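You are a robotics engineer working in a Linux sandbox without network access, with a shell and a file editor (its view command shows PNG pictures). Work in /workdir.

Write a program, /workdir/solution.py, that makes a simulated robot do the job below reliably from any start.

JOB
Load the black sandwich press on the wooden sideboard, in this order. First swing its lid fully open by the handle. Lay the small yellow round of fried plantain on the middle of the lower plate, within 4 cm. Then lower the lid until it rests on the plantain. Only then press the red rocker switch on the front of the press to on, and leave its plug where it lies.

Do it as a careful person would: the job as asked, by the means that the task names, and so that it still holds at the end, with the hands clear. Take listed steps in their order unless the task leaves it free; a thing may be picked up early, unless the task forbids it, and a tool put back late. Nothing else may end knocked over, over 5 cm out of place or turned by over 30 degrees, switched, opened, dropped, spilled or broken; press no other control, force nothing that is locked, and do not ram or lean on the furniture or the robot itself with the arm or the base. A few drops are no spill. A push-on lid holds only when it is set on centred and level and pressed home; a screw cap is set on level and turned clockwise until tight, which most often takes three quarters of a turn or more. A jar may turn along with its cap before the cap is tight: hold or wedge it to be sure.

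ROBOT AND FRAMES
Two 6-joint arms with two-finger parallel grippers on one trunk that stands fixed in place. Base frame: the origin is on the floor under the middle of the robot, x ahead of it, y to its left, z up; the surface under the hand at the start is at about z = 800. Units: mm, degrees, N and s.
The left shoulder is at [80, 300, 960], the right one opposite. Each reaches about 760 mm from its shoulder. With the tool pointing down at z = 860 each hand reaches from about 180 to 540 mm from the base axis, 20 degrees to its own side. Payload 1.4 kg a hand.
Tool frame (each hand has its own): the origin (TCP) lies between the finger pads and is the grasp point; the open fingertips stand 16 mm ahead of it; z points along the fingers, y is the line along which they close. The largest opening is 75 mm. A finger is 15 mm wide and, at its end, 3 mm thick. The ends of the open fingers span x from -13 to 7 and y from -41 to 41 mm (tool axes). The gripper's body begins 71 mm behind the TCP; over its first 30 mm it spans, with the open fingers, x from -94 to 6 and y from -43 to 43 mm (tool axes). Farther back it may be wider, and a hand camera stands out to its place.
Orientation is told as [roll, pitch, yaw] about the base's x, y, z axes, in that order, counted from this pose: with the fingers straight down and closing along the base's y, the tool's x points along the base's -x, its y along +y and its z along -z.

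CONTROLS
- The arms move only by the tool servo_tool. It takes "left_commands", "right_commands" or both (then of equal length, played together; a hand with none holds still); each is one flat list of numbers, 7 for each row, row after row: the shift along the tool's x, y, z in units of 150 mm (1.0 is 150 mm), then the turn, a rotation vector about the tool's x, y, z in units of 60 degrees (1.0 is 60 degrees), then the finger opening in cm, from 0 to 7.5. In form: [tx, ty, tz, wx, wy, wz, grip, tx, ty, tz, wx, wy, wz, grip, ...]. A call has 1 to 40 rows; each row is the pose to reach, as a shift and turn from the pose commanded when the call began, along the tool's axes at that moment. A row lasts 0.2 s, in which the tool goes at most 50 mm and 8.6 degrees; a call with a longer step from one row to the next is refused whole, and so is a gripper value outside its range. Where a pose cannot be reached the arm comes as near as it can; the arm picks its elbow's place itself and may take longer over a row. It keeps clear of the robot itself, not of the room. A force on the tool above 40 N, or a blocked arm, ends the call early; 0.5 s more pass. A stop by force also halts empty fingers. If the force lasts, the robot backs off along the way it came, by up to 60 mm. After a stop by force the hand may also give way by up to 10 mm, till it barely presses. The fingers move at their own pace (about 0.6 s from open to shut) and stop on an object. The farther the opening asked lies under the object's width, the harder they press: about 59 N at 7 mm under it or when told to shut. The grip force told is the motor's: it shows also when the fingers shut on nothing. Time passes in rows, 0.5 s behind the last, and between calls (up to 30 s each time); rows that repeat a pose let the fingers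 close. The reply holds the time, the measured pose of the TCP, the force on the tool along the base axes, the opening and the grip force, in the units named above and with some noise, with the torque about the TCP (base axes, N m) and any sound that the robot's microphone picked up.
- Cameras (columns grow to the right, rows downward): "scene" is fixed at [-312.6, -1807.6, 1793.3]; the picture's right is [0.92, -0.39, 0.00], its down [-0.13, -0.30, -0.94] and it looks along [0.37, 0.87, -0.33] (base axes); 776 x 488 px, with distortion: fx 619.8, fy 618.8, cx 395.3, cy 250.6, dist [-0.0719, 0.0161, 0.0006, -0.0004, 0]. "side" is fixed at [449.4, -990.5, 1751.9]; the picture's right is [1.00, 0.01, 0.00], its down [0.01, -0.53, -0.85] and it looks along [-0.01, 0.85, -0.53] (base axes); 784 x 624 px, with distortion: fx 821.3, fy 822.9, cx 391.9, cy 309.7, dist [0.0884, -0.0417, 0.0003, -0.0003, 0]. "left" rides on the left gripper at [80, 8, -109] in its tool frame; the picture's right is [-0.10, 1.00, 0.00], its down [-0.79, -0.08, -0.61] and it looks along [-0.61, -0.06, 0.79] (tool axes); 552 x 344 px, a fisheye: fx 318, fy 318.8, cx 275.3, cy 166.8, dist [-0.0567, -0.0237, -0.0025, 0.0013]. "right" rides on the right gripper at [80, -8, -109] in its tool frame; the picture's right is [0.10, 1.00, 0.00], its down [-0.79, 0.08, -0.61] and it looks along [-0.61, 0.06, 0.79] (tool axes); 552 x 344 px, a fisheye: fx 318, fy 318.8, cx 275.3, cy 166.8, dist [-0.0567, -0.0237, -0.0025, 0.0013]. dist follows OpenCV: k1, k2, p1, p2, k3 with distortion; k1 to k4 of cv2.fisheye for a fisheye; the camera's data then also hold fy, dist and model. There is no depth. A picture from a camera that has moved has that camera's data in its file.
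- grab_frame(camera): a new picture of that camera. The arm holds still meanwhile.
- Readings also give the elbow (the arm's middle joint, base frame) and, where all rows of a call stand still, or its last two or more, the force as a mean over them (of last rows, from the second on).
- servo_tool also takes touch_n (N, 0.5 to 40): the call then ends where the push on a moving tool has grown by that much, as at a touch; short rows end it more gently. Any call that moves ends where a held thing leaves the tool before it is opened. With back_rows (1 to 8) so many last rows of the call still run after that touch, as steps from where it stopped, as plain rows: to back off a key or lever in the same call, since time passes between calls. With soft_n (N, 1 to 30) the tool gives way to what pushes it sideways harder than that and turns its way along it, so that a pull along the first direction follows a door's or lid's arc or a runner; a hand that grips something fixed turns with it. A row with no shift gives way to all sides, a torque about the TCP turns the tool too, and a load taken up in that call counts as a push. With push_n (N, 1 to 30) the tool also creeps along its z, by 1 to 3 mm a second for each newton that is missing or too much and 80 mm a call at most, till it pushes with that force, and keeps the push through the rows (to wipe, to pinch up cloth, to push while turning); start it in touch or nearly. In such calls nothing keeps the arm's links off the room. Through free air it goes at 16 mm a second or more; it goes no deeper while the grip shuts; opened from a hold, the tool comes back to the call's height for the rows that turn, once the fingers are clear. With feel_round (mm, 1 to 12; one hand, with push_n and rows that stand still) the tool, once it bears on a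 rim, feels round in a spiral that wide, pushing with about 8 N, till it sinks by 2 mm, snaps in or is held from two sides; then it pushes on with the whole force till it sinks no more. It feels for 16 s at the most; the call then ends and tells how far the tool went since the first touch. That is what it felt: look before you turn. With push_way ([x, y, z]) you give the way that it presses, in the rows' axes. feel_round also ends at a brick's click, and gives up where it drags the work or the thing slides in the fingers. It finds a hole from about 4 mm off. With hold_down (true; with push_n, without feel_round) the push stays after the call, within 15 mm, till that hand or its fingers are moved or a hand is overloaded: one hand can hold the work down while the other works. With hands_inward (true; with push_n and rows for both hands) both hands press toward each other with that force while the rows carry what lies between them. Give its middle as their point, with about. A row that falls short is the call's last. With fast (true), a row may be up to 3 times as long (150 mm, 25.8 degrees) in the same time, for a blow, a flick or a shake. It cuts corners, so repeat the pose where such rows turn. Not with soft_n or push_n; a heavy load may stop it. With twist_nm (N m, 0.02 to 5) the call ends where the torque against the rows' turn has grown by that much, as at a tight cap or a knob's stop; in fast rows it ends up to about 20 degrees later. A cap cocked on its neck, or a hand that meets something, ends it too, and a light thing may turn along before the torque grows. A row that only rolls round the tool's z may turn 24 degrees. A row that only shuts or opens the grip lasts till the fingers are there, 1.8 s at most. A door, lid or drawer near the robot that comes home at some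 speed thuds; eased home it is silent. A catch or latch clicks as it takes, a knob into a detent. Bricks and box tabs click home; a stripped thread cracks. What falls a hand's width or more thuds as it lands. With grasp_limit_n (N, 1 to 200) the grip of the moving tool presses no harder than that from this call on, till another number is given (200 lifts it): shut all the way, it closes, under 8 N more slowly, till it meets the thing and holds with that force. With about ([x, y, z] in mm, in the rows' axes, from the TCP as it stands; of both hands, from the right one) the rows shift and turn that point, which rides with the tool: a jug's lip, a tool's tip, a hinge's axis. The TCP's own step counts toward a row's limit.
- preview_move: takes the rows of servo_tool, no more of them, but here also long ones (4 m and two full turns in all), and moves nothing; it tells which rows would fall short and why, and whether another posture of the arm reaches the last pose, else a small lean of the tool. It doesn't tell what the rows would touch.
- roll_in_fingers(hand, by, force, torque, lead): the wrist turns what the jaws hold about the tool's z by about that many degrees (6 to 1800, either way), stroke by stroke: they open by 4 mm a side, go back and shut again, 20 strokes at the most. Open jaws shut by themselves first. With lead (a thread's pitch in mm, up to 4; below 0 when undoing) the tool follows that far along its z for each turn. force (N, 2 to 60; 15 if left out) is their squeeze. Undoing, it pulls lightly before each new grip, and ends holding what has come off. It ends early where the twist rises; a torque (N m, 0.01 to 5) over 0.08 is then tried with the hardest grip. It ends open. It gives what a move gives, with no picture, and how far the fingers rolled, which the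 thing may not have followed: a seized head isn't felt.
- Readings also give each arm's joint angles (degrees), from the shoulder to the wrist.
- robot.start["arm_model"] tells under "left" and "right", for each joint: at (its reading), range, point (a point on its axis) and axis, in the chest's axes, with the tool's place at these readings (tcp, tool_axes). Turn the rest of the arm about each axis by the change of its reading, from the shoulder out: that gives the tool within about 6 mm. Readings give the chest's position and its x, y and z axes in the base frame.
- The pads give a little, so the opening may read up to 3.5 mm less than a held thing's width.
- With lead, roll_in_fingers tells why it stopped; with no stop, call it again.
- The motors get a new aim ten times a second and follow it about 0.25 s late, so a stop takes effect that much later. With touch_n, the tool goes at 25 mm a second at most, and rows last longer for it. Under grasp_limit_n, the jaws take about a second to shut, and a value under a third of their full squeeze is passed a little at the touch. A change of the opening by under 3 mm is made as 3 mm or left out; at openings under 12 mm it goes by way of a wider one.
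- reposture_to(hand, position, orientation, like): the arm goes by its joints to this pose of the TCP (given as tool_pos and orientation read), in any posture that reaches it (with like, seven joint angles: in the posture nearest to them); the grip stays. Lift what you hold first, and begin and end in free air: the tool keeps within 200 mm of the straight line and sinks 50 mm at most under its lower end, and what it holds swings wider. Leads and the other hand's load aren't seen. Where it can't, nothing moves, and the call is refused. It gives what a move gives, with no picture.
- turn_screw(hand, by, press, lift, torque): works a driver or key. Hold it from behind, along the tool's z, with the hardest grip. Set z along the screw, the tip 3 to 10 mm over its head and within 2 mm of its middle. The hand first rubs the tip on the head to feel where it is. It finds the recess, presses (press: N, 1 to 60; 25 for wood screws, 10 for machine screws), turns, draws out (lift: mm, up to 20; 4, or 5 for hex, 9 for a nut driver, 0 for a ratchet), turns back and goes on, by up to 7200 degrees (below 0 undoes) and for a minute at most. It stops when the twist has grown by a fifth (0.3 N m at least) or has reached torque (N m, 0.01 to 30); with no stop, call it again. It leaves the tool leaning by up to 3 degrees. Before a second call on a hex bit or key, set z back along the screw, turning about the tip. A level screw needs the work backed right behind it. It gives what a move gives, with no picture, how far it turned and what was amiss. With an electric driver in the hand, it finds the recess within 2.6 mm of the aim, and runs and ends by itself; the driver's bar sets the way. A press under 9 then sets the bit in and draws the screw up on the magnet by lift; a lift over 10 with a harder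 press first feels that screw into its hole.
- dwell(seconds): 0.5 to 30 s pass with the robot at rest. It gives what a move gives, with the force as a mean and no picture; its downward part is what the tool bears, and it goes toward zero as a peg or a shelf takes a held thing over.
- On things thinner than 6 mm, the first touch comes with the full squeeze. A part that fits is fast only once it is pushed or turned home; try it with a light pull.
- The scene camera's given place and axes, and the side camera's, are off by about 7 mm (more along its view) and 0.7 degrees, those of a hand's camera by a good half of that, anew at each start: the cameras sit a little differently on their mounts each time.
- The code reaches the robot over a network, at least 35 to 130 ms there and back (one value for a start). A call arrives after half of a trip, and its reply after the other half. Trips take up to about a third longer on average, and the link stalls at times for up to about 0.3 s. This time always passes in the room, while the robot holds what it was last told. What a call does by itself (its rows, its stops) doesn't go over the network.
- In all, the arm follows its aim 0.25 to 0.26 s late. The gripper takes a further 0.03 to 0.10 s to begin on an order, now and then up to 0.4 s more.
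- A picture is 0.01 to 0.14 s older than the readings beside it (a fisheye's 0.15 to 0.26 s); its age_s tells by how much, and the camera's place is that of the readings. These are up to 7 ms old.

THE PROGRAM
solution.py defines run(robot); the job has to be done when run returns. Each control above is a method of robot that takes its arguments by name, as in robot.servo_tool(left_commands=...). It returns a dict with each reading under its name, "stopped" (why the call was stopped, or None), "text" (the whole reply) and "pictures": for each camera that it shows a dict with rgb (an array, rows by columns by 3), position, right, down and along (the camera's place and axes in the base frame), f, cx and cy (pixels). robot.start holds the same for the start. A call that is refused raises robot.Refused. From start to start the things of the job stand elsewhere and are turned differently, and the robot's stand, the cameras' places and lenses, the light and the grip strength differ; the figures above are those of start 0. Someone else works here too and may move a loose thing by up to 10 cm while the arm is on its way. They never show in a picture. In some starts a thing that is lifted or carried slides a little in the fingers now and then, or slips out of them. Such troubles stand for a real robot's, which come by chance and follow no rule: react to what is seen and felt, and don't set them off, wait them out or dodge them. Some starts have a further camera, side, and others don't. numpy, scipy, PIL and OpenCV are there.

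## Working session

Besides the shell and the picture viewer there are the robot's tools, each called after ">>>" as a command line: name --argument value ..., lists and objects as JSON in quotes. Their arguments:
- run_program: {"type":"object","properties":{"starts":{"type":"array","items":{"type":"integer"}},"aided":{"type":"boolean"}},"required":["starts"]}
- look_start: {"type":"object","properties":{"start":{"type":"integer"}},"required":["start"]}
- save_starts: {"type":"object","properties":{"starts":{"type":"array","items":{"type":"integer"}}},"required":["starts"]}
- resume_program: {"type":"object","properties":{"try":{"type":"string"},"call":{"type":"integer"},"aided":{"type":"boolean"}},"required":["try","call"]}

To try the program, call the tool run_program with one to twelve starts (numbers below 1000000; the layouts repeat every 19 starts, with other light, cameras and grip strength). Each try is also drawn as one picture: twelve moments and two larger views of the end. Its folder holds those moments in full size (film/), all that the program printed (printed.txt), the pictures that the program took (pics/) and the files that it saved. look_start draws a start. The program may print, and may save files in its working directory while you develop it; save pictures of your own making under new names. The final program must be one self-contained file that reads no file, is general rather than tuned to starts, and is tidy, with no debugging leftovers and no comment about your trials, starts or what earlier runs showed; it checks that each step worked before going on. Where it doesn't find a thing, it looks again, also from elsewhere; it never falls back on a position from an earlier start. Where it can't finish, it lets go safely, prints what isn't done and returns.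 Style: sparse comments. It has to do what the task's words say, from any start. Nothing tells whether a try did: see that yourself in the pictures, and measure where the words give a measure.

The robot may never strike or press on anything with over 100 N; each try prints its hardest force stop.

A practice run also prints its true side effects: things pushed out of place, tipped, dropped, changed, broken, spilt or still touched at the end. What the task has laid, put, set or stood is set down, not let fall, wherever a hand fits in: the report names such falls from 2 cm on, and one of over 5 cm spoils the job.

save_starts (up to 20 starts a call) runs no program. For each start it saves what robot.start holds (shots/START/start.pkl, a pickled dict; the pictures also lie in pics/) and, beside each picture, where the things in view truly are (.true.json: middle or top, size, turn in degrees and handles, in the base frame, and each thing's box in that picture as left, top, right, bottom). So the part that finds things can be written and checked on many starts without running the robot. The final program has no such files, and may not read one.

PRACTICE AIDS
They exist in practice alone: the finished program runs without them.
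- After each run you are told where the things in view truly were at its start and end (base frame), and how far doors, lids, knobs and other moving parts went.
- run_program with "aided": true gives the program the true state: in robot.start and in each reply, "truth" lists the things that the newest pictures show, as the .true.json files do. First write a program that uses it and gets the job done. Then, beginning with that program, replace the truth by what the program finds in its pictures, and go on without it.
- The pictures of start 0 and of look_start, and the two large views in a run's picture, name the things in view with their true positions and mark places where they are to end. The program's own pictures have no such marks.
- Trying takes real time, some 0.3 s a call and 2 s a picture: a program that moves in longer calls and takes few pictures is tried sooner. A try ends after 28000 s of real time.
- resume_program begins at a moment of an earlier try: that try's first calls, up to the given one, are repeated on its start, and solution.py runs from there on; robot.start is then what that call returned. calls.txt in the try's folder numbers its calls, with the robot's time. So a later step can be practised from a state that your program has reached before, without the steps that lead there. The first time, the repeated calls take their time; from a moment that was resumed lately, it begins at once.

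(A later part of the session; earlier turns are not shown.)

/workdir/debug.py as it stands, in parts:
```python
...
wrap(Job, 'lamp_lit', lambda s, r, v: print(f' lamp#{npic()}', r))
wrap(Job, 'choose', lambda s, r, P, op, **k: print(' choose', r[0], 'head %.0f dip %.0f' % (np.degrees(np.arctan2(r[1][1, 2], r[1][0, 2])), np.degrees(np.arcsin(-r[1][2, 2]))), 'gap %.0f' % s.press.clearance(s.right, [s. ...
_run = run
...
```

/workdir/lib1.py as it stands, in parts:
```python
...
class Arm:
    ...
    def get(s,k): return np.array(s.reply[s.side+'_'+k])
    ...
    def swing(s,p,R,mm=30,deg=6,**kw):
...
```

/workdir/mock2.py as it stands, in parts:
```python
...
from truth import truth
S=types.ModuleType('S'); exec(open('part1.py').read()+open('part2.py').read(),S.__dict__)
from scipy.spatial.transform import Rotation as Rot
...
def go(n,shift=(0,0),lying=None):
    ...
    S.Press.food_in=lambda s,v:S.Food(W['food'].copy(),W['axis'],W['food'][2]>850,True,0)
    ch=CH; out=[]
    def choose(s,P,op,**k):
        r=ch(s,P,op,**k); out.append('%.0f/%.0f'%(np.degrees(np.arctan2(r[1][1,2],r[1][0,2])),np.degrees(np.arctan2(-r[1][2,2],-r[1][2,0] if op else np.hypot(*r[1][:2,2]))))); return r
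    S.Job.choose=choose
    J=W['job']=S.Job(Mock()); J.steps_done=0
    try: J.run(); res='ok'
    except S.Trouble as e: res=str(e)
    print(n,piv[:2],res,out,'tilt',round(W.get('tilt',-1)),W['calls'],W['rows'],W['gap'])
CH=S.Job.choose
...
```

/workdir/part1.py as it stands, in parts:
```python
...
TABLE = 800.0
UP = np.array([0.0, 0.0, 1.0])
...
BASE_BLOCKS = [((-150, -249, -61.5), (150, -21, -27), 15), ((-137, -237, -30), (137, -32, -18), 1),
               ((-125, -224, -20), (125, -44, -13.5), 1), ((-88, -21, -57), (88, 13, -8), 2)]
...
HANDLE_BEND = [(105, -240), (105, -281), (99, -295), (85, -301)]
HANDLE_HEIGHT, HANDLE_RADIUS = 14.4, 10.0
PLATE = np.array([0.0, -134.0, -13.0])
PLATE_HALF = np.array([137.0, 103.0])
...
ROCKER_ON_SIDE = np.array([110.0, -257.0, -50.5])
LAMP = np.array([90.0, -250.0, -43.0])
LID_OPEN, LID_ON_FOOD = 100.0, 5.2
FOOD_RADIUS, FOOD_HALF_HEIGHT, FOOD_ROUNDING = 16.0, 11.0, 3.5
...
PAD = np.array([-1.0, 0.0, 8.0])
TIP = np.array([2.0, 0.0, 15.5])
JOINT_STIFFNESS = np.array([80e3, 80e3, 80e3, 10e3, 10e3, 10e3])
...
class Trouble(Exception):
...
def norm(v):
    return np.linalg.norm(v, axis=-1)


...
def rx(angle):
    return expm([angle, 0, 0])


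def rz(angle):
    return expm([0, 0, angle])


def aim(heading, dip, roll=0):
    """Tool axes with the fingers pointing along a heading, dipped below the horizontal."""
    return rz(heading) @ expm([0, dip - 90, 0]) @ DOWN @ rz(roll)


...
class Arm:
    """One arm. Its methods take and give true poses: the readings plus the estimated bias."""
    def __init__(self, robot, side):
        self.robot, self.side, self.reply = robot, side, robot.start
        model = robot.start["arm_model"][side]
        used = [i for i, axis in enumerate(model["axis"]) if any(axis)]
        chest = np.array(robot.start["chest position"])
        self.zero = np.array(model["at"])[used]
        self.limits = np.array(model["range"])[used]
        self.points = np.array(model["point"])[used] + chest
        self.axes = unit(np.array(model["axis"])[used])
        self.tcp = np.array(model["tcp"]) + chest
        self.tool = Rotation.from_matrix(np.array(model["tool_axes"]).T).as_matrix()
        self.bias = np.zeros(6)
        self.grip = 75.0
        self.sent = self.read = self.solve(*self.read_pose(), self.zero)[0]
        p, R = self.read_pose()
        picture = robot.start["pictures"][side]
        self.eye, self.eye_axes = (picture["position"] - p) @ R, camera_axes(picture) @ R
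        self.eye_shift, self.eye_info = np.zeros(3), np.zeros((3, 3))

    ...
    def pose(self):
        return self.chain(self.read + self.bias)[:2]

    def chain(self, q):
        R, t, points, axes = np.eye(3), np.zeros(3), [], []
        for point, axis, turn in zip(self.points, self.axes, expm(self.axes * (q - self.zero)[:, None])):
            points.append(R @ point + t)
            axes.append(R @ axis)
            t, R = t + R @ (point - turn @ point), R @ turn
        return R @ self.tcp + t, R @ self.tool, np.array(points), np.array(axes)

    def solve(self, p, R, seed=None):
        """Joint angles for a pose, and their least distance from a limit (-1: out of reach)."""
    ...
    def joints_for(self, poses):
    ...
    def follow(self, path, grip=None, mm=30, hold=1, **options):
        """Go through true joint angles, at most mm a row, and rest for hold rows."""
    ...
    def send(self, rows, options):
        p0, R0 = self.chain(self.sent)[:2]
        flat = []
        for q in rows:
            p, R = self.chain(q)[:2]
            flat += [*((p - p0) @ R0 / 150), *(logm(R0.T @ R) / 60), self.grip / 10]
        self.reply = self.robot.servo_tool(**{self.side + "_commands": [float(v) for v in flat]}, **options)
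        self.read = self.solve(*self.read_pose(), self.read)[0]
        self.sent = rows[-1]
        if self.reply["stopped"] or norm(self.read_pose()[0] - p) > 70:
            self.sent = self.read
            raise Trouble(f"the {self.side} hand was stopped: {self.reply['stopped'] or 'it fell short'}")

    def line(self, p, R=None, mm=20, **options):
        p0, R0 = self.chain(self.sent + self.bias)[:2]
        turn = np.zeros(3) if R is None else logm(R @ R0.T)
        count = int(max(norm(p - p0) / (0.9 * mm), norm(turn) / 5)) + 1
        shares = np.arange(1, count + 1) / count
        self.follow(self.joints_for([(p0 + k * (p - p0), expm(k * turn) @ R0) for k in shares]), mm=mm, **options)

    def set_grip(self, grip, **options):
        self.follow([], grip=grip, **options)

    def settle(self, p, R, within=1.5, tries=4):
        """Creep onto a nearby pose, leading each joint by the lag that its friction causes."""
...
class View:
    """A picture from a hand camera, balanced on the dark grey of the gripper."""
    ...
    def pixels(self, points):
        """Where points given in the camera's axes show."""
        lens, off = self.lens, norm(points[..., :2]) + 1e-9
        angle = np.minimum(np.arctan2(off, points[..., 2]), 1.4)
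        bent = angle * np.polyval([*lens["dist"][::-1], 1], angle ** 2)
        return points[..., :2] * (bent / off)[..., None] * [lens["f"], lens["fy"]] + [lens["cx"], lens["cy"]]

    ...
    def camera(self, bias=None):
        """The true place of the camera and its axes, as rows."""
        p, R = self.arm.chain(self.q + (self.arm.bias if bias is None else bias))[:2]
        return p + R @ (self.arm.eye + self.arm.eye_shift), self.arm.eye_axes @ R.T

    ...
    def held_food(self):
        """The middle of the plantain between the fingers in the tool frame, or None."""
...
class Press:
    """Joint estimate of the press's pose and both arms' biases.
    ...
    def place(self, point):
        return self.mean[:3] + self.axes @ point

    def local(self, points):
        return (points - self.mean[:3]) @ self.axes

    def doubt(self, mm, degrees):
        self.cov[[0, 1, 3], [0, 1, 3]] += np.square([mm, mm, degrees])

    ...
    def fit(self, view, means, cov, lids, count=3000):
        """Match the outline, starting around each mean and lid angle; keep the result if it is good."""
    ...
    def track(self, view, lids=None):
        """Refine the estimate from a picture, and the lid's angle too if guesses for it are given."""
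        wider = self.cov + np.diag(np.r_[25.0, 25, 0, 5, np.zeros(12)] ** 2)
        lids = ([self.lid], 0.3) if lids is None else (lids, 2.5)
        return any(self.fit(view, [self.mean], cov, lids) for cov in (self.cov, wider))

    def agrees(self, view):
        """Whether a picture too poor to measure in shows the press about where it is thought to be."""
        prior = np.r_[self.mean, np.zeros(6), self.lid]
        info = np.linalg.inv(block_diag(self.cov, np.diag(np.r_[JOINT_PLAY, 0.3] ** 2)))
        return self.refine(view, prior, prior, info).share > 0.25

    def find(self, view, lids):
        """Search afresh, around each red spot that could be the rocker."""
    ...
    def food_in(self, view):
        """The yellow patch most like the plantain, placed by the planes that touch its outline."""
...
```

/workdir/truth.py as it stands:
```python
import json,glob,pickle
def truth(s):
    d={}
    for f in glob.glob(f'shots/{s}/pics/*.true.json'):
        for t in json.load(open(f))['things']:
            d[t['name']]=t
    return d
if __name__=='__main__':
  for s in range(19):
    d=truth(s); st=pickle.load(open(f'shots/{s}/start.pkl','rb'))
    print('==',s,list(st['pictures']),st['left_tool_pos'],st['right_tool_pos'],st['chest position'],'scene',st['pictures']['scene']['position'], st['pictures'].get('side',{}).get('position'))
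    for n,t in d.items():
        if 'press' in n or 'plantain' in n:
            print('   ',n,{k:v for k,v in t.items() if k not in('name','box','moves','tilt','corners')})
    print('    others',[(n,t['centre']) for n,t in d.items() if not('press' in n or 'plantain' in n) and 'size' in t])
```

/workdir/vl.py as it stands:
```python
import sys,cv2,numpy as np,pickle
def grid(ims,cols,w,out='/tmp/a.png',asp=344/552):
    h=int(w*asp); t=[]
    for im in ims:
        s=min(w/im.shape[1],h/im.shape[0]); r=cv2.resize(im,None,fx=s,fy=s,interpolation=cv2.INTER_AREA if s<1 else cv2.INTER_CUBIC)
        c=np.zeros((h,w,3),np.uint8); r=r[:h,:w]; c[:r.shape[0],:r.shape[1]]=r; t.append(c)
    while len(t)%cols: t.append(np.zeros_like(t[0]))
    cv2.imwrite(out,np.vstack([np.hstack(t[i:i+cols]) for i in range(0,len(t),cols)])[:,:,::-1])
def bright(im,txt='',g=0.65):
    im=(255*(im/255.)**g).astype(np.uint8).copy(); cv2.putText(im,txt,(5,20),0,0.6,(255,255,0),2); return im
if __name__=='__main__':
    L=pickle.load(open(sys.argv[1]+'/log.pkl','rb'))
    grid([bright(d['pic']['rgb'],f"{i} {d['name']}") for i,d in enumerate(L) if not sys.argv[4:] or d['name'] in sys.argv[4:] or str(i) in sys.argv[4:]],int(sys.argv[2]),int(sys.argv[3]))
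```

```bash
cd /workdir && export OMP_NUM_THREADS=1 && python3 - <<'E'
s=open('part1.py').read()
s=s.replace("""        self.grip = 75.0
        self.sent""","""        self.grip, self.clicks = 75.0, 0
        self.sent""")
s=s.replace("""        self.sent = rows[-1]
        if self.reply""","""        self.sent = rows[-1]
        self.clicks += "click" in str(self.reply.get("heard"))
        if self.reply""")
open('part1.py','w').write(s)
E
cat > part2.py <<'E'


class Job:
    """The left hand works the lid; the right hand lays the plantain in and presses the switch."""

    STEPS = ("open the lid", "lay the plantain on the plate", "lower the lid onto it", "switch the press on")

    def __init__(self, robot):
        self.left, self.right = Arm(robot, "left"), Arm(robot, "right")
        self.press = Press([self.left, self.right])
        self.food = None
        self.found = self.at_handle = self.at_food = False
        self.steps_done = 0

    def run(self):
        for arm in (self.right, self.left):
            p = arm.pose()[0]
            arm.line(np.array([p[0] - 15, p[1], max(p[2], TABLE + 200)]), aim(0, 80))
        self.find_press([0.0])
        for _ in range(3):
            self.steps_done = 0
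            self.attempt(self.open_lid, 4, self.free_left)
            self.attempt(self.load, 8, self.free_right)
            self.attempt(self.lower_lid, 3, self.free_left)
            if self.press.lid > LID_ON_FOOD / 2:
                break
        else:
            self.steps_done = 1
            raise Trouble("the lid shuts as if the plate were empty")
        self.attempt(self.switch_on, len(SWITCH_TRIES), self.stand_back)
        self.stand_back()

    def attempt(self, step, tries, recover):
        """Repeat a step until it passes its own check."""
        for failures in range(tries):
            try:
                step(failures)
                break
            except Trouble as trouble:
                if failures == tries - 1:
                    raise
                print(f"Trying again to {self.STEPS[self.steps_done]}: {trouble}.")
                recover()
        self.steps_done += 1

    def travel(self, arm, p, R, **options):
        """Go to a pose by the joints, over the top if the direct way passes near the press."""
        start, goal = arm.sent + arm.bias, arm.joints_for([(p, R)])[0]
        if not self.found:
            return arm.follow([goal], **options)
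        p0, R0 = arm.chain(start)[:2]
        need = min(25, self.press.clearance(arm, [start, goal], arm.grip)) - 4
        for lift in (None, 0, 50, 110):
            stops = [start, goal]
            if lift is not None:
                top = max(p0[2], p[2]) + lift
                stops[1:1] = arm.joints_for([(np.r_[p0[:2], top], R0), (np.r_[p[:2], top], R)])
            way = np.vstack([np.linspace(a, b, 12) for a, b in zip(stops, stops[1:])])
            if self.press.clearance(arm, way, arm.grip) > need:
                return arm.follow(stops[1:], **options)
        raise Trouble(f"no free way for the {arm.side} hand")

    def go(self, arm, point, heading, dip, **options):
        """Travel to a pose given in the press's frame."""
        self.travel(arm, self.press.place(point), self.press.axes @ aim(heading, dip), **options)

    def bearing(self, point):
        dx, dy = (point - self.right.points[0])[:2]
        return np.degrees(np.arctan2(dy, dx))

    def find_press(self, lids):
        for p, heading, dip in (((400, -320, 1030), 58, 54), ((340, -300, 1060), 45, 58),
                                ((430, -330, 1060), 80, 56), ((340, -280, 1060), 15, 62)):
            self.travel(self.right, np.array(p, float), aim(heading, dip), grip=75, hold=2)
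            view = View(self.right)
            if self.found and self.press.track(view, lids) or self.press.find(view, lids):
                self.found = True
                return
        raise Trouble("the sandwich press was not found")

    def stand_back(self):
        self.go(self.right, (20, -480, 125), 80, 54, hold=2)

    def choose(self, poses, opening, rise, gap=11):
        """The first right-hand pose that is well in reach and clear of the press, else the clearest."""
        rated = []
        for p, R in poses:
            seed = np.array([self.bearing(p), 40, 80, 20, 80, 0])
            solutions = [self.right.solve(p + height * UP, R, seed) for height in (0, rise)]
            if all(room > 5 and q[2] > 22 for q, room in solutions):
                rated.append((self.press.clearance(self.right, [solutions[0][0]], opening), p, R))
                if rated[-1][0] >= gap:
                    break
        clearance, p, R = max(rated, key=lambda r: r[0], default=(0, None, None))
        if clearance < 5:
            raise Trouble("no room for the right hand")
        return p, R

    def handle_pose(self, lid, back=0.0, up=0.0):
        """The left hand astride the bar, leaning so that its wrist can follow the whole swing."""
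        lean, frame = rx(38), self.press.axes @ rx(-lid)
        R = lean @ aim(0, 28)
        p = np.array([-35, HANDLE_BEND[-1][1], HANDLE_HEIGHT]) + (up - 8) * lean[:, 2] - back * R[:, 2]
        return self.press.mean[:3] + frame @ p, frame @ R

    def hand_angle(self):
        now, shut = self.press.local(self.left.pose()[0]), self.press.local(self.handle_pose(0)[0])
        return np.degrees(np.arctan2(now[2], -now[1]) - np.arctan2(shut[2], -shut[1]))

    def swing_lid(self, start, end, pace=2.0, hold=0):
        angles = np.linspace(start, end, int(abs(end - start) / pace) + 2)
        self.left.follow(self.left.joints_for([self.handle_pose(a) for a in angles]), hold=hold)

    def reach_handle(self):
        left, press = self.left, self.press
        if press.lid < 15:
            seen = 0
            for point, R in (((-215, -110, 205), aim(-12, 60)), ((-150, -260, 140), aim(-2, 70)),
                             ((-150, -305, 105), rx(24) @ aim(0, 48))):
                self.travel(left, press.place(point), press.axes @ R, grip=75, hold=2)
                seen += press.track(View(left))
            if seen < 2:
                raise Trouble("the left hand does not see the press")
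        self.travel(left, *self.handle_pose(press.lid, 70, 60), grip=58)
        self.at_handle = True
        left.line(*self.handle_pose(press.lid, 60), hold=2)
        if press.lid < 15 and not press.agrees(View(left)):
            raise Trouble("the handle is not where it was")
        left.line(*self.handle_pose(press.lid, 10), mm=8)
        left.settle(*self.handle_pose(press.lid), within=2.5, tries=3)

    def grip_handle(self):
        if not self.at_handle:
            self.reach_handle()
        self.left.set_grip(0, grasp_limit_n=30)
        if not self.holds_handle():
            raise Trouble("the fingers missed the handle")

    def holds_handle(self):
        return self.at_handle and self.left.grip == 0 and abs(self.left.opening - 2 * HANDLE_RADIUS) < 8

    def ease_down(self, start):
        """Lower the lid and stop a little under its rest, where the soft arm no longer carries it."""
        if start > 13:
            self.swing_lid(start, 12)
        self.swing_lid(min(start, 12), LID_ON_FOOD - 1.2, pace=0.6, hold=3)
        self.press.lid = LID_ON_FOOD
        self.press.doubt(2, 0.7)

    def free_left(self):
        """Leave the handle, but never with the lid where it would fall."""
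        if not self.at_handle:
            return
        if self.holds_handle() and LID_ON_FOOD + 2 < self.hand_angle() < 90:
            self.ease_down(self.hand_angle())
        for grip in (30, 42, 58):
            self.left.set_grip(max(grip, self.left.grip), hold=2)
        angle = self.hand_angle()
        self.left.line(*self.handle_pose(angle, 70, 15), mm=12, hold=0)
        self.left.line(*self.handle_pose(angle, 70, 70), hold=0)
        self.at_handle = False
        self.go(self.left, (-215, -110, 205), -12, 60)

    def open_lid(self, failures):
        if failures:
            self.find_press([0.0, LID_OPEN, 8.0, 30.0, 55.0, 80.0])
        if self.press.lid < LID_OPEN - 3.5:
            self.grip_handle()
            self.swing_lid(self.press.lid, LID_OPEN + 1.5 + failures, hold=3)
            self.left.set_grip(40, hold=3)
            self.press.doubt(2, 0.7)
            self.find_press([LID_OPEN, 0.0])
            self.look_at_plate([self.press.lid])
        if self.press.lid < LID_OPEN - 3.5:
            raise Trouble(f"the lid stands at {self.press.lid:.0f} degrees")

    def lower_lid(self, failures):
        self.stand_back()
        if failures:
            self.find_press([LID_ON_FOOD, LID_OPEN, 0.0, 15.0, 30.0, 55.0, 80.0])
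        if self.press.lid > LID_ON_FOOD + 2.5:
            self.grip_handle()
            self.ease_down(self.press.lid)
            self.free_left()
            if not self.press.track(View(self.right), [LID_ON_FOOD, 0.0, 12.0]):
                raise Trouble("the lid's angle cannot be seen")
        if self.press.lid > LID_ON_FOOD + 2.5:
            raise Trouble(f"the lid stands at {self.press.lid:.0f} degrees")

    def look_at_plate(self, lids=None):
        if self.press.lid < 80:
            return None
        heading = self.bearing(self.press.place(PLATE)) - self.press.mean[3]
        self.go(self.right, (-70, -300, 100), heading, 60, grip=75, hold=2)
        view = View(self.right)
        self.press.track(view, lids)
        return self.press.food_in(view)

    def look_for_food(self, point, distance):
        """Look at a point with the part of the picture that the fingers leave free."""
        heading, arm = self.bearing(point), self.right
        for dip in (72, 62, 54):
            R = aim(heading, dip)
            p = point - distance * aim(heading, dip - 19)[:, 2] - R @ arm.eye
            q, room = arm.solve(p, R)
            if room > 5 and self.press.clearance(arm, [q], 75) > 25:
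                self.travel(arm, p, R, grip=75, hold=2)
                return self.press.food_in(View(arm))
        return None

    def find_food(self):
        """A close sighting of the plantain: where it was last seen, else anywhere in reach."""
        spots = [np.array([x, y, TABLE]) for y in (-230, -20) for x in (460, 350, 590)]
        glimpses = itertools.chain([self.food], (self.look_for_food(spot, 330) for spot in spots),
                                   (self.look_at_plate() for _ in range(1)))
        for food in glimpses:
            for _ in range(3):
                food = food and self.look_for_food(food.centre, 210)
                if food and food.whole:
                    return food
        raise Trouble("the plantain was not found")

    def grasp_poses(self, food):
        """Upright, it is taken at the dip at which it is laid down; on its side, steeply, to turn it flat."""
        heading = self.bearing(food.centre)
        if food.axis[2]:
            dips = (45, 40, 35) if food.on_plate else (48, 55, 62, 70)
            turns = [aim(heading + turn, dip) for dip in dips for turn in (0, -15, 15, -30, 30, -50, 50, -75, 75)]
        else:
            along = (np.degrees(np.arctan2(food.axis[1], food.axis[0])) - heading + 90) % 180 - 90
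            turns = [aim(heading + turn, dip) for dip in (105, 97, 90, 70, 50)
                     for turn in (along, along - np.copysign(180, along))]
        return [(food.centre + (5 if food.axis[2] else 0) * UP - R @ PAD, R) for R in turns]

    def pick(self, food):
        """Take the plantain, looking again on the way in; gives its axis in the tool frame."""
        arm = self.right
        for _ in range(4):
            p, R = self.choose(self.grasp_poses(food), 62, 30)
            self.travel(arm, p + 25 * UP - 35 * R[:, 2], R, grip=62, hold=2)
            before, food = food, self.press.food_in(View(arm))
            if food is None:
                raise Trouble("the plantain is no longer there")
            if food.whole and norm(food.centre - before.centre) < 15:
                break
        else:
            raise Trouble("the plantain does not stay in one place")
        p = p + food.centre - before.centre
        self.at_food = True
        arm.line(p + 9 * UP - 5 * R[:, 2], R, mm=8)
        arm.settle(p, R, within=2, tries=3)
        again = self.press.food_in(View(arm))
        if again is None or norm(again.centre - food.centre) > 14:
            raise Trouble("the plantain is not between the fingers")
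        arm.settle(p + (again.centre - food.centre) * [0.6, 0.6, 0.5], R, within=2.5, tries=2)
        arm.set_grip(0, grasp_limit_n=4)
        if not self.holds_food():
            raise Trouble("the fingers missed the plantain")
        arm.line(p + 30 * UP, R, mm=8)
        return food.axis @ R

    def holds_food(self):
        return self.at_food and self.right.grip == 0 and 17 < self.right.opening < 38

    def held_centre(self, view):
        centre = view.held_food()
        if centre is None or not self.holds_food():
            raise Trouble("the plantain slipped out")
        return centre

    def lay_down(self, axis):
        """Carry the held plantain low over sideboard and plate, and set it down in the middle."""
        arm, press = self.right, self.press
        held, middle = self.held_centre(View(arm, empty=False)), press.place(PLATE)
        heading = self.bearing(middle)

        def tilt(R):
            return np.arccos(min(abs((R @ axis)[2]), 1))

        def over(spot, R):
            height = FOOD_HALF_HEIGHT * np.cos(tilt(R)) + (FOOD_RADIUS - FOOD_ROUNDING) * np.sin(tilt(R))
            return spot + height * UP - R @ held

        ways = [(aim(heading + turn, dip), short, turn)
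                for dip in range(34, 106, 2) for turn in (0, 12, -12) for short in (0, 6, 12)]
        ways.sort(key=lambda way: np.degrees(tilt(way[0])) + 0.5 * way[1] + 0.05 * abs(way[2]))
        p, R = self.choose(((over(middle - short * rz(heading)[:, 0], R), R) for R, short, _ in ways), 50, 45)
        spot = press.local(middle + p - over(middle, R))
        here, turned = arm.pose()
        top = middle[2] + 48
        gate = press.place([-20, BASE_BLOCKS[0][0][1] - 65, 0])
        if press.local(here)[1] < press.local(gate)[1]:
            here = np.r_[gate[:2], here[2]]
            dip = np.degrees(np.arctan2(-turned[2, 2], -turned[2, 0]))
            arm.line(here, aim(self.bearing(gate), min(dip, 60)), mm=15, hold=0)
        arm.line(np.r_[here[:2], top], mm=12, hold=0)
        arm.line(np.r_[p[:2], top], R, mm=15, hold=2)
        view = View(arm, empty=False)
        held = self.held_centre(view)
        press.fit(view, [press.mean], press.cov, ([press.lid], 0.3))
        p = over(press.place(spot), R)
        arm.line(p + 9 * UP, R, mm=6)
        arm.settle(p - UP, R, tries=3)
        self.release_food()

    def release_food(self):
        for grip in (42, 56):
            self.right.set_grip(max(grip, self.right.grip), hold=2)
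        p, R = self.right.pose()
        self.right.line(p + 55 * UP - 25 * R[:, 2], R, mm=10, hold=0)
        self.at_food = False

    def free_right(self):
        """Set down what the right hand holds on whatever lies under it, and draw back."""
        if self.holds_food():
            p, R = self.right.pose()
            over_plate = (abs(self.press.local(p) - PLATE)[:2] < PLATE_HALF + 15).all()
            surface = self.press.place(PLATE)[2] if over_plate else self.press.table
            self.right.line(np.r_[p[:2], surface + 24], R, mm=6, hold=2)
        if self.at_food:
            self.release_food()

    def in_place(self, food):
        return bool(food and food.on_plate and food.axis[2]
                    and norm((self.press.local(food.centre) - PLATE)[:2]) < 29)

    def load(self, failures):
        self.food = self.find_food()
        if not self.in_place(self.food):
            self.lay_down(self.pick(self.food))
            self.food = self.look_at_plate()
            if not self.in_place(self.food):
                raise Trouble("the plantain does not lie flat on the middle of the plate")

    def switch_on(self, failures):
        arm, press = self.right, self.press
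        higher, force = SWITCH_TRIES[failures]
        target = ROCKER_ON_SIDE + higher * UP
        turns = [press.axes @ aim(90 - turn, dip, 90) for turn in (5, 10, 16, 22, 30) for dip in (25, 28, 22)]
        R = self.choose([(press.place(target) - R @ TIP, R) for R in turns], 0, 10)[1]

        def before_rocker(distance, up=0.0):
            return press.place(target + [0, -distance, up]) - R @ TIP, R

        self.travel(arm, *before_rocker(110, 45), grip=0, grasp_limit_n=200)
        try:
            for distance, up in ((70, 10), (26, 3)):
                arm.line(*before_rocker(distance, up), mm=10, hold=2)
                if not press.track(View(arm)):
                    raise Trouble("the switch cannot be seen")
            clicked = self.push(before_rocker, force)
            arm.line(*before_rocker(30, 3), mm=8, hold=2)
            if not (self.lamp_lit(View(arm)) or clicked):
                raise Trouble("the switch did not go over")
        finally:
            arm.line(*before_rocker(110, 45), mm=15, hold=0)

    def push(self, before_rocker, most):
        """Feel up to the rocker, then build up force through the soft joints until it clicks."""
        arm, press = self.right, self.press
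        arm.clicks = 0
        for distance, tries in ((13, 2), (6, 3), (2, 1), (-1, 1)):
            if not arm.clicks:
                arm.settle(*before_rocker(distance), within=1.2, tries=tries)
        touch = arm.sent + arm.bias
        p, R, points, axes = arm.chain(arm.read + arm.bias)
        inward = press.axes @ rx(-8)[:, 1]
        per_newton = np.degrees(np.cross(axes, p + R @ TIP - points) @ inward / JOINT_STIFFNESS)
        press.doubt(2, 0.7)
        for force in np.arange(1.5, most + 0.1, 1.5):
            now, turned = arm.pose()
            slid = (now + turned @ TIP - p - R @ TIP) @ press.axes
            if arm.clicks or (abs(slid) > [9, 14, 7]).any():
                break
            arm.follow([touch + force * per_newton], mm=4)
        arm.follow([touch], mm=10, hold=0)
        return arm.clicks > 0

    def lamp_lit(self, view):
        eye, axes = view.camera()
        column, row = view.pixels(axes @ (self.press.place(LAMP) - eye)).astype(int)
        patch = view.lens["rgb"][max(row - 14, 0):max(row + 14, 0), max(column - 14, 0):max(column + 14, 0)]
        return (patch[..., 0] > 200).sum() > 25


def run(robot):
    job = Job(robot)
    try:
        job.run()
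    except (Trouble, robot.Refused) as trouble:
        print(f"Stopped: {trouble}. Not done: {', '.join(job.STEPS[job.steps_done:]) or 'stand back'}.")
        for let_go in (job.free_right, job.free_left):
            try:
                let_go()
            except (Trouble, robot.Refused) as trouble:
                print(f"Could not draw back: {trouble}.")
    else:
        print("The press is loaded, shut on the plantain and switched on.")
E
python3 - <<'E'
s=open('part1.py').read()
s=s.replace("LID_OPEN, LID_ON_FOOD =","SWITCH_TRIES = [(0, 10), (-1.5, 12), (1.5, 15), (0, 19), (-1, 24)]  # aim above the on side, force\nLID_OPEN, LID_ON_FOOD =")
open('part1.py','w').write(s)
s=open('mock2.py').read()
s=s.replace("def choose(s,P,op,**k):\n        r=ch(s,P,op,**k)","def choose(s,P,op,*a,**k):\n        r=ch(s,P,op,*a,**k)")
s=s.replace("W['calls'],W['rows']","'off',round(S.norm((W['food']-piv-S.rz(-10)@S.PLATE)[:2])),W['calls'],W['rows']")
open('mock2.py','w').write(s)
s=open('debug.py').read()
s=s.replace("lambda s, r, P, op, **k","lambda s, r, P, op, *a, **k")
open('debug.py','w').write(s)
E
python3 mock2.py 0 18 4 7 15 3 16 10 2
```

```text
Trying again to switch the press on: the switch did not go over.
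Trying again to switch the press on: the switch did not go over.
0 [547. 201.] ok ['30/48', '39/48', '75/25', '75/25', '75/25'] tilt 0 off 1 99 672 {'l0': 72, 'wall': 45, 'lantern': 96, 'radio': 96, 'arms': 49, 'r0': 116, 'r1': 5, 'r2': 128, 'l2': 72, 'r3': -1, 'r4': 72}
Trying again to switch the press on: the switch did not go over.
18 [497. 201.] ok ['16/48', '42/48', '75/25', '75/25'] tilt 0 off 1 82 567 {'l0': 72, 'wall': 45, 'lantern': 114, 'radio': 96, 'arms': 61, 'r0': 116, 'r1': 5, 'r2': 128, 'l2': 75, 'r3': -3, 'r4': 69}
Trying again to switch the press on: the switch did not go over.
Trying again to switch the press on: the switch did not go over.
4 [497. 251.] ok ['28/48', '45/48', '75/25', '75/25', '75/25'] tilt 0 off 1 101 676 {'l0': 72, 'wall': 52, 'lantern': 110, 'radio': 96, 'arms': 69, 'r0': 117, 'r1': 5, 'r2': 130, 'l2': 69, 'r3': -4, 'r4': 72}
7 [597. 251.] ok ['13/48', '39/42', '64/25'] tilt 6 off 1 65 481 {'l0': 71, 'wall': 80, 'lantern': 135, 'radio': 96, 'arms': 60, 'r0': 116, 'r1': 5, 'r2': 128, 'l2': 65, 'r3': 9, 'r4': 68}
Trying again to switch the press on: the switch did not go over.
Trying again to switch the press on: the switch did not go over.
15 [597. 301.] ok ['16/48', '42/34', '64/25', '64/25', '64/22'] tilt 14 off 1 96 688 {'l0': 71, 'wall': 80, 'lantern': 135, 'radio': 96, 'arms': 69, 'r0': 117, 'r1': 8, 'r2': 129, 'l2': 61, 'r3': -3, 'r4': 64}
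3 [547. 301.] ok ['21/48', '45/42', '75/25'] tilt 6 off 1 63 475 {'l0': 71, 'wall': 56, 'lantern': 135, 'radio': 86, 'arms': 68, 'r0': 117, 'r1': 6, 'r2': 130, 'l2': 62, 'r3': 12, 'r4': 70}
16 [547. 301.] ok ['29/48', '45/44', '75/25'] tilt 4 off 0 63 476 {'l0': 71, 'wall': 56, 'lantern': 135, 'radio': 86, 'arms': 68, 'r0': 117, 'r1': 10, 'r2': 130, 'l2': 62, 'r3': 12, 'r4': 70}
10 [547. 301.] ok ['11/48', '45/44', '75/25'] tilt 4 off 0 63 477 {'l0': 71, 'wall': 56, 'lantern': 135, 'radio': 86, 'arms': 68, 'r0': 117, 'r1': 9, 'r2': 130, 'l2': 62, 'r3': 12, 'r4': 70}
2 [547. 251.] ok ['14/48', '42/48', '75/25'] tilt 0 off 1 64 483 {'l0': 71, 'wall': 51, 'lantern': 135, 'radio': 95, 'arms': 69, 'r0': 117, 'r1': 5, 'r2': 129, 'l2': 67, 'r3': 13, 'r4': 70}
```

```bash
cd /workdir && cat part1.py part2.py debug.py > solution.py && python3 -c "import solution"
```

```text
(no output)
```

>>> run_program --starts '[8]' --aided true

```text
start 8: the program ran to its end; ended at 158 s after 79 calls; force stops 0; side effects: none; picture: runs/010_start8/film.png
truly, at the start (base frame, mm): sandwich press plate middle [522.0, 113.0, 893.0], turned to -0.0 degrees (shut 0.0, open 100.0); fried plantain round middle [505.0, -172.0, 811.0], turned 135.0 degrees; sandwich press switch middle [611.0, -19.0, 828.0], turned to -7.0 degrees (shut -7.0, open 7.0); sandwich press plug middle [429.0, 320.0, 821.0], turned -90.0 degrees; sandwich press cord middle [453.0, 294.0, 837.0]; lantern switch middle [486.0, 430.0, 835.0], turned to -0.0 degrees (shut 0.0, open 44.0); lantern bail middle [504.0, 430.0, 978.0], turned to 0.1 degrees (shut -80.0, open 80.0); storm lantern middle [550.0, 430.0, 897.0], turned -90.0 degrees; sandwich press middle [526.0, 135.0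, 834.0], turned -10.0 degrees; radio middle [602.0, -571.0, 896.0], turned -95.0 degrees; radio volume knob middle [546.0, -618.0, 856.0], turned to 0.0 degrees (shut 0.0, open 270.0); coin middle [394.0, -654.0, 811.0], turned 129.0 degrees; top sideboard drawer middle [464.0, -50.0, 630.0], slid to 0.0 (shut 0.0, open 308.0); trinket dish middle [410.0, -670.0, 812.0], turned 90.0 degrees; door key middle [410.0, -670.0, 812.0], turned 120.0 degrees; coin middle [432.0, -670.0, 809.0], turned 170.0 degrees
truly, at the end (base frame, mm): sandwich press plate middle [523.0, 115.0, 905.0], turned to 5.0 degrees (shut 0.0, open 100.0); fried plantain round middle [522.0, 120.0, 869.0], turned 158.0 degrees; sandwich press switch middle [611.0, -18.0, 827.0], turned to 7.0 degrees (shut -7.0, open 7.0); sandwich press cord middle [453.0, 294.0, 837.0]; sandwich press plug middle [429.0, 320.0, 821.0], turned -90.0 degrees; sandwich press middle [526.0, 136.0, 834.0], turned -10.0 degrees; lantern bail middle [504.0, 430.0, 978.0], turned to 0.1 degrees (shut -80.0, open 80.0); radio middle [602.0, -571.0, 896.0], turned -95.0 degrees; lantern switch middle [486.0, 430.0, 835.0], turned to -0.0 degrees (shut 0.0, open 44.0); storm lantern middle [550.0, 430.0, 897.0], turned -90.0 degrees; top sideboard drawer middle [464.0, -50.0, 630.0], slid to 0.0 (shut 0.0, open 308.0); radio volume knob middle [546.0, -618.0, 856.0], turned to 0.0 degrees (shut 0.0, open 270.0); storm lantern plug middle [738.0, 300.0, 1000.0], turned -90.0 degrees
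truly, parts that move: sandwich press plate turns from 0 (shut) to 100 (open) degrees: -0 at the start, -0 to 100 on the way, 5 at the end; sandwich press switch turns from -7 (shut) to 7 (open) degrees: -7 at the start, -7 to 7 on the way, 7 at the end; lantern switch turns from 0 (shut) to 44 (open) degrees: -0 at the start, -0 to -0 on the way, -0 at the end; lantern bail turns from -80 (shut) to 80 (open) degrees: 0.1 at the start, 0.1 to 0.1 on the way, 0.1 at the end; radio volume knob turns from 0 (shut) to 270 (open) degrees: 0 at the start, 0 to 0 on the way, 0 at the end; top sideboard drawer slides from 0 (shut) to 308 (open) mm: 0 at the start, 0 to 0 on the way, 0 at the end; radio tuning knob turns from 0 (shut) to 270 (open) degrees: 0 at the start, 0 to 0 on the way, 0 at the end; middle sideboard drawer slides from 0 (shut) to 308 (open) mm: 0 at the start, 0 to 0 on the way, 0 at the end
246.2 870.5 -10.2] b[-0.9  0.5 -0.8  0.2 -0.3 -4.7] true 100.0 [547.0, 251.0]
 food#13 [530.5 110.8 870.7] up1 pl1 wh1 0.35 true [522.0, 121.0, 869.0] 0
 swing 100>12 hand 11.3 op 22.0 miss [ 1.9 -3.3 -2.8] F[ 3.3 -2.3 -2.3]
 swing 12>4 hand 6.6 op 22.0 miss [ 1.7 -1.  13.5] F[-2.3  5.4  3.8]
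 fit#14 r 0.88/87 lid 5.2 [557.6 245.6 870.5 -10.5] b[-1.   0.5 -0.9 -0.  -0.1 -4.4] true 5.2 [547.0, 251.0]
 choose [617.1 -41.2 826.5] head 74 dip 25 gap 15
 fit#15 r 0.77/72 lid 5.3 [557.4 245.8 870.5 -10.5] b[-1.   0.5 -0.9  0.1  0.  -4.5] true 5.2 [547.0, 251.0]
 fit#16 r 0.65/68 lid 5.5 [557.4 245.8 870.6 -10.5] b[-0.9  0.5 -1.   0.2  0.2 -4.5] true 5.2 [547.0, 251.0]
 settle r t140.3 miss [-1.5 -0.1 -1.8] F[-0.2  0.1  0.7]
 settle r t143.9 miss [-1.1  0.3 -4.2] F[ 1.4  0.1 -2.5]
 settle r t145.1 miss [ 2.2 -2.5  1.6] F[-5.9 -2.6  1.2]
 settle r t146.2 miss [ 2.1 -5.1  1.5] F[-3.7 -3.3  1.9]
   NOTE 148.6 heard: click
 lamp#17 True
The press is loaded, shut on the plantain and switched on.
```

```bash
cd /workdir && cat > show.py <<'E'
import sys,pickle,numpy as np
from vl import grid,bright
L=pickle.load(open(sys.argv[1]+'/log.pkl','rb'))
G=[(k['camera'],x) for kind,k,x in L if kind=='grab']
sel=[int(a) for a in sys.argv[4:]] or range(len(G))
grid([bright(G[i][1]['pictures'][G[i][0]]['rgb'],f'{i} {G[i][0]}') for i in sel],int(sys.argv[2]),int(sys.argv[3]))
E
grep -v '^$' runs/010_start8/printed.txt; python3 show.py runs/010_start8 4 480
```

```text
 fit#0 r 0.90/66 lid 0.1 [586.3 242.1 870.8 -14. ] b[-0.1 -1.1  0.  -1.3  1.  -0. ] true -0.0 [547.0, 251.0]
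 fit#1 l 0.94/111 lid -0.1 [561.3 248.6 870.4 -11.3] b[-1.2 -0.3 -0.4 -0.7 -0.7  3. ] true -0.0 [547.0, 251.0]
 fit#2 l 0.78/117 lid 0.0 [564.7 246.1 870.5 -11. ] b[-0.8  0.2 -0.4 -1.5 -0.5  3.5] true -0.0 [547.0, 251.0]
 fit#3 l 0.83/93 lid 0.1 [559.8 247.5 870.7  -9.9] b[-0.4  0.1 -0.2 -1.7 -0.1  4.8] true -0.0 [547.0, 251.0]
 settle l t30.3 miss [-0.3 -0.   1.1] F[-2.1  2.8  1.2]
 swing 0>102 hand 100.8 op 21.8 miss [-2.2 -3.3  1.2] F[-2.5 -2.7 -1.2]
 fit#5 r 0.78/63 lid 100.4 [559.9 248.1 870.7 -10.2] b[-0.3 -0.4 -0.5 -0.5  0.3 -3.2] true 100.0 [547.0, 251.0]
 fit#6 r 0.94/149 lid 99.9 [559.  247.5 870.8 -10.4] b[-0.8  0.4 -0.8  0.1 -0.1 -4.1] true 100.0 [547.0, 251.0]
 food#6 None true [505.0, -172.0, 811.0] 0
 food#7 [ 509.3 -182.7  811.1] up1 pl0 wh1 0.33 true [505.0, -172.0, 811.0] 0
 food#8 [ 510.7 -179.2  811.1] up1 pl0 wh1 0.36 true [505.0, -172.0, 811.0] 0
 choose [ 504.8 -180.8  821.4] head 15 dip 48 gap 14
 food#9 [ 515.  -180.4  810.5] up1 pl0 wh1 0.38 true [505.0, -172.0, 811.0] 0
 settle r t66.9 miss [ 0.9 -0.7  0.7] F[-3.6 -0.1  2. ]
 food#10 [ 517.7 -179.1  808.8] up1 pl0 wh1 0.77 true [505.0, -172.0, 811.0] 0
 settle r t66.9 miss [-0.7 -1.5  1.6] F[-3.6 -0.1  2. ]
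 held [ 8.7 -0.6 14.6] 28.8
 choose [531.9 114.  885.5] head 41 dip 48 gap 21
 held [ 8.5 -0.1 14.4] 28.8
 fit#12 r 0.78/104 lid 99.8 [558.2 246.4 870.6 -10.2] b[-1.   0.6 -1.  -0.1  0.  -5. ] true 100.0 [547.0, 251.0]
 settle r t87.0 miss [1.1 1.1 1.8] F[5.5 5.  0.5]
 fit#13 r 0.93/150 lid 99.8 [558.3 246.2 870.5 -10.2] b[-0.9  0.5 -0.8  0.2 -0.3 -4.7] true 100.0 [547.0, 251.0]
 food#13 [530.5 110.8 870.7] up1 pl1 wh1 0.35 true [522.0, 121.0, 869.0] 0
 swing 100>12 hand 11.3 op 22.0 miss [ 1.9 -3.3 -2.8] F[ 3.3 -2.3 -2.3]
 swing 12>4 hand 6.6 op 22.0 miss [ 1.7 -1.  13.5] F[-2.3  5.4  3.8]
 fit#14 r 0.88/87 lid 5.2 [557.6 245.6 870.5 -10.5] b[-1.   0.5 -0.9 -0.  -0.1 -4.4] true 5.2 [547.0, 251.0]
 choose [617.1 -41.2 826.5] head 74 dip 25 gap 15
 fit#15 r 0.77/72 lid 5.3 [557.4 245.8 870.5 -10.5] b[-1.   0.5 -0.9  0.1  0.  -4.5] true 5.2 [547.0, 251.0]
 fit#16 r 0.65/68 lid 5.5 [557.4 245.8 870.6 -10.5] b[-0.9  0.5 -1.   0.2  0.2 -4.5] true 5.2 [547.0, 251.0]
 settle r t140.3 miss [-1.5 -0.1 -1.8] F[-0.2  0.1  0.7]
 settle r t143.9 miss [-1.1  0.3 -4.2] F[ 1.4  0.1 -2.5]
 settle r t145.1 miss [ 2.2 -2.5  1.6] F[-5.9 -2.6  1.2]
 settle r t146.2 miss [ 2.1 -5.1  1.5] F[-3.7 -3.3  1.9]
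   NOTE 148.6 heard: click
 lamp#17 True
The press is loaded, shut on the plantain and switched on.
```

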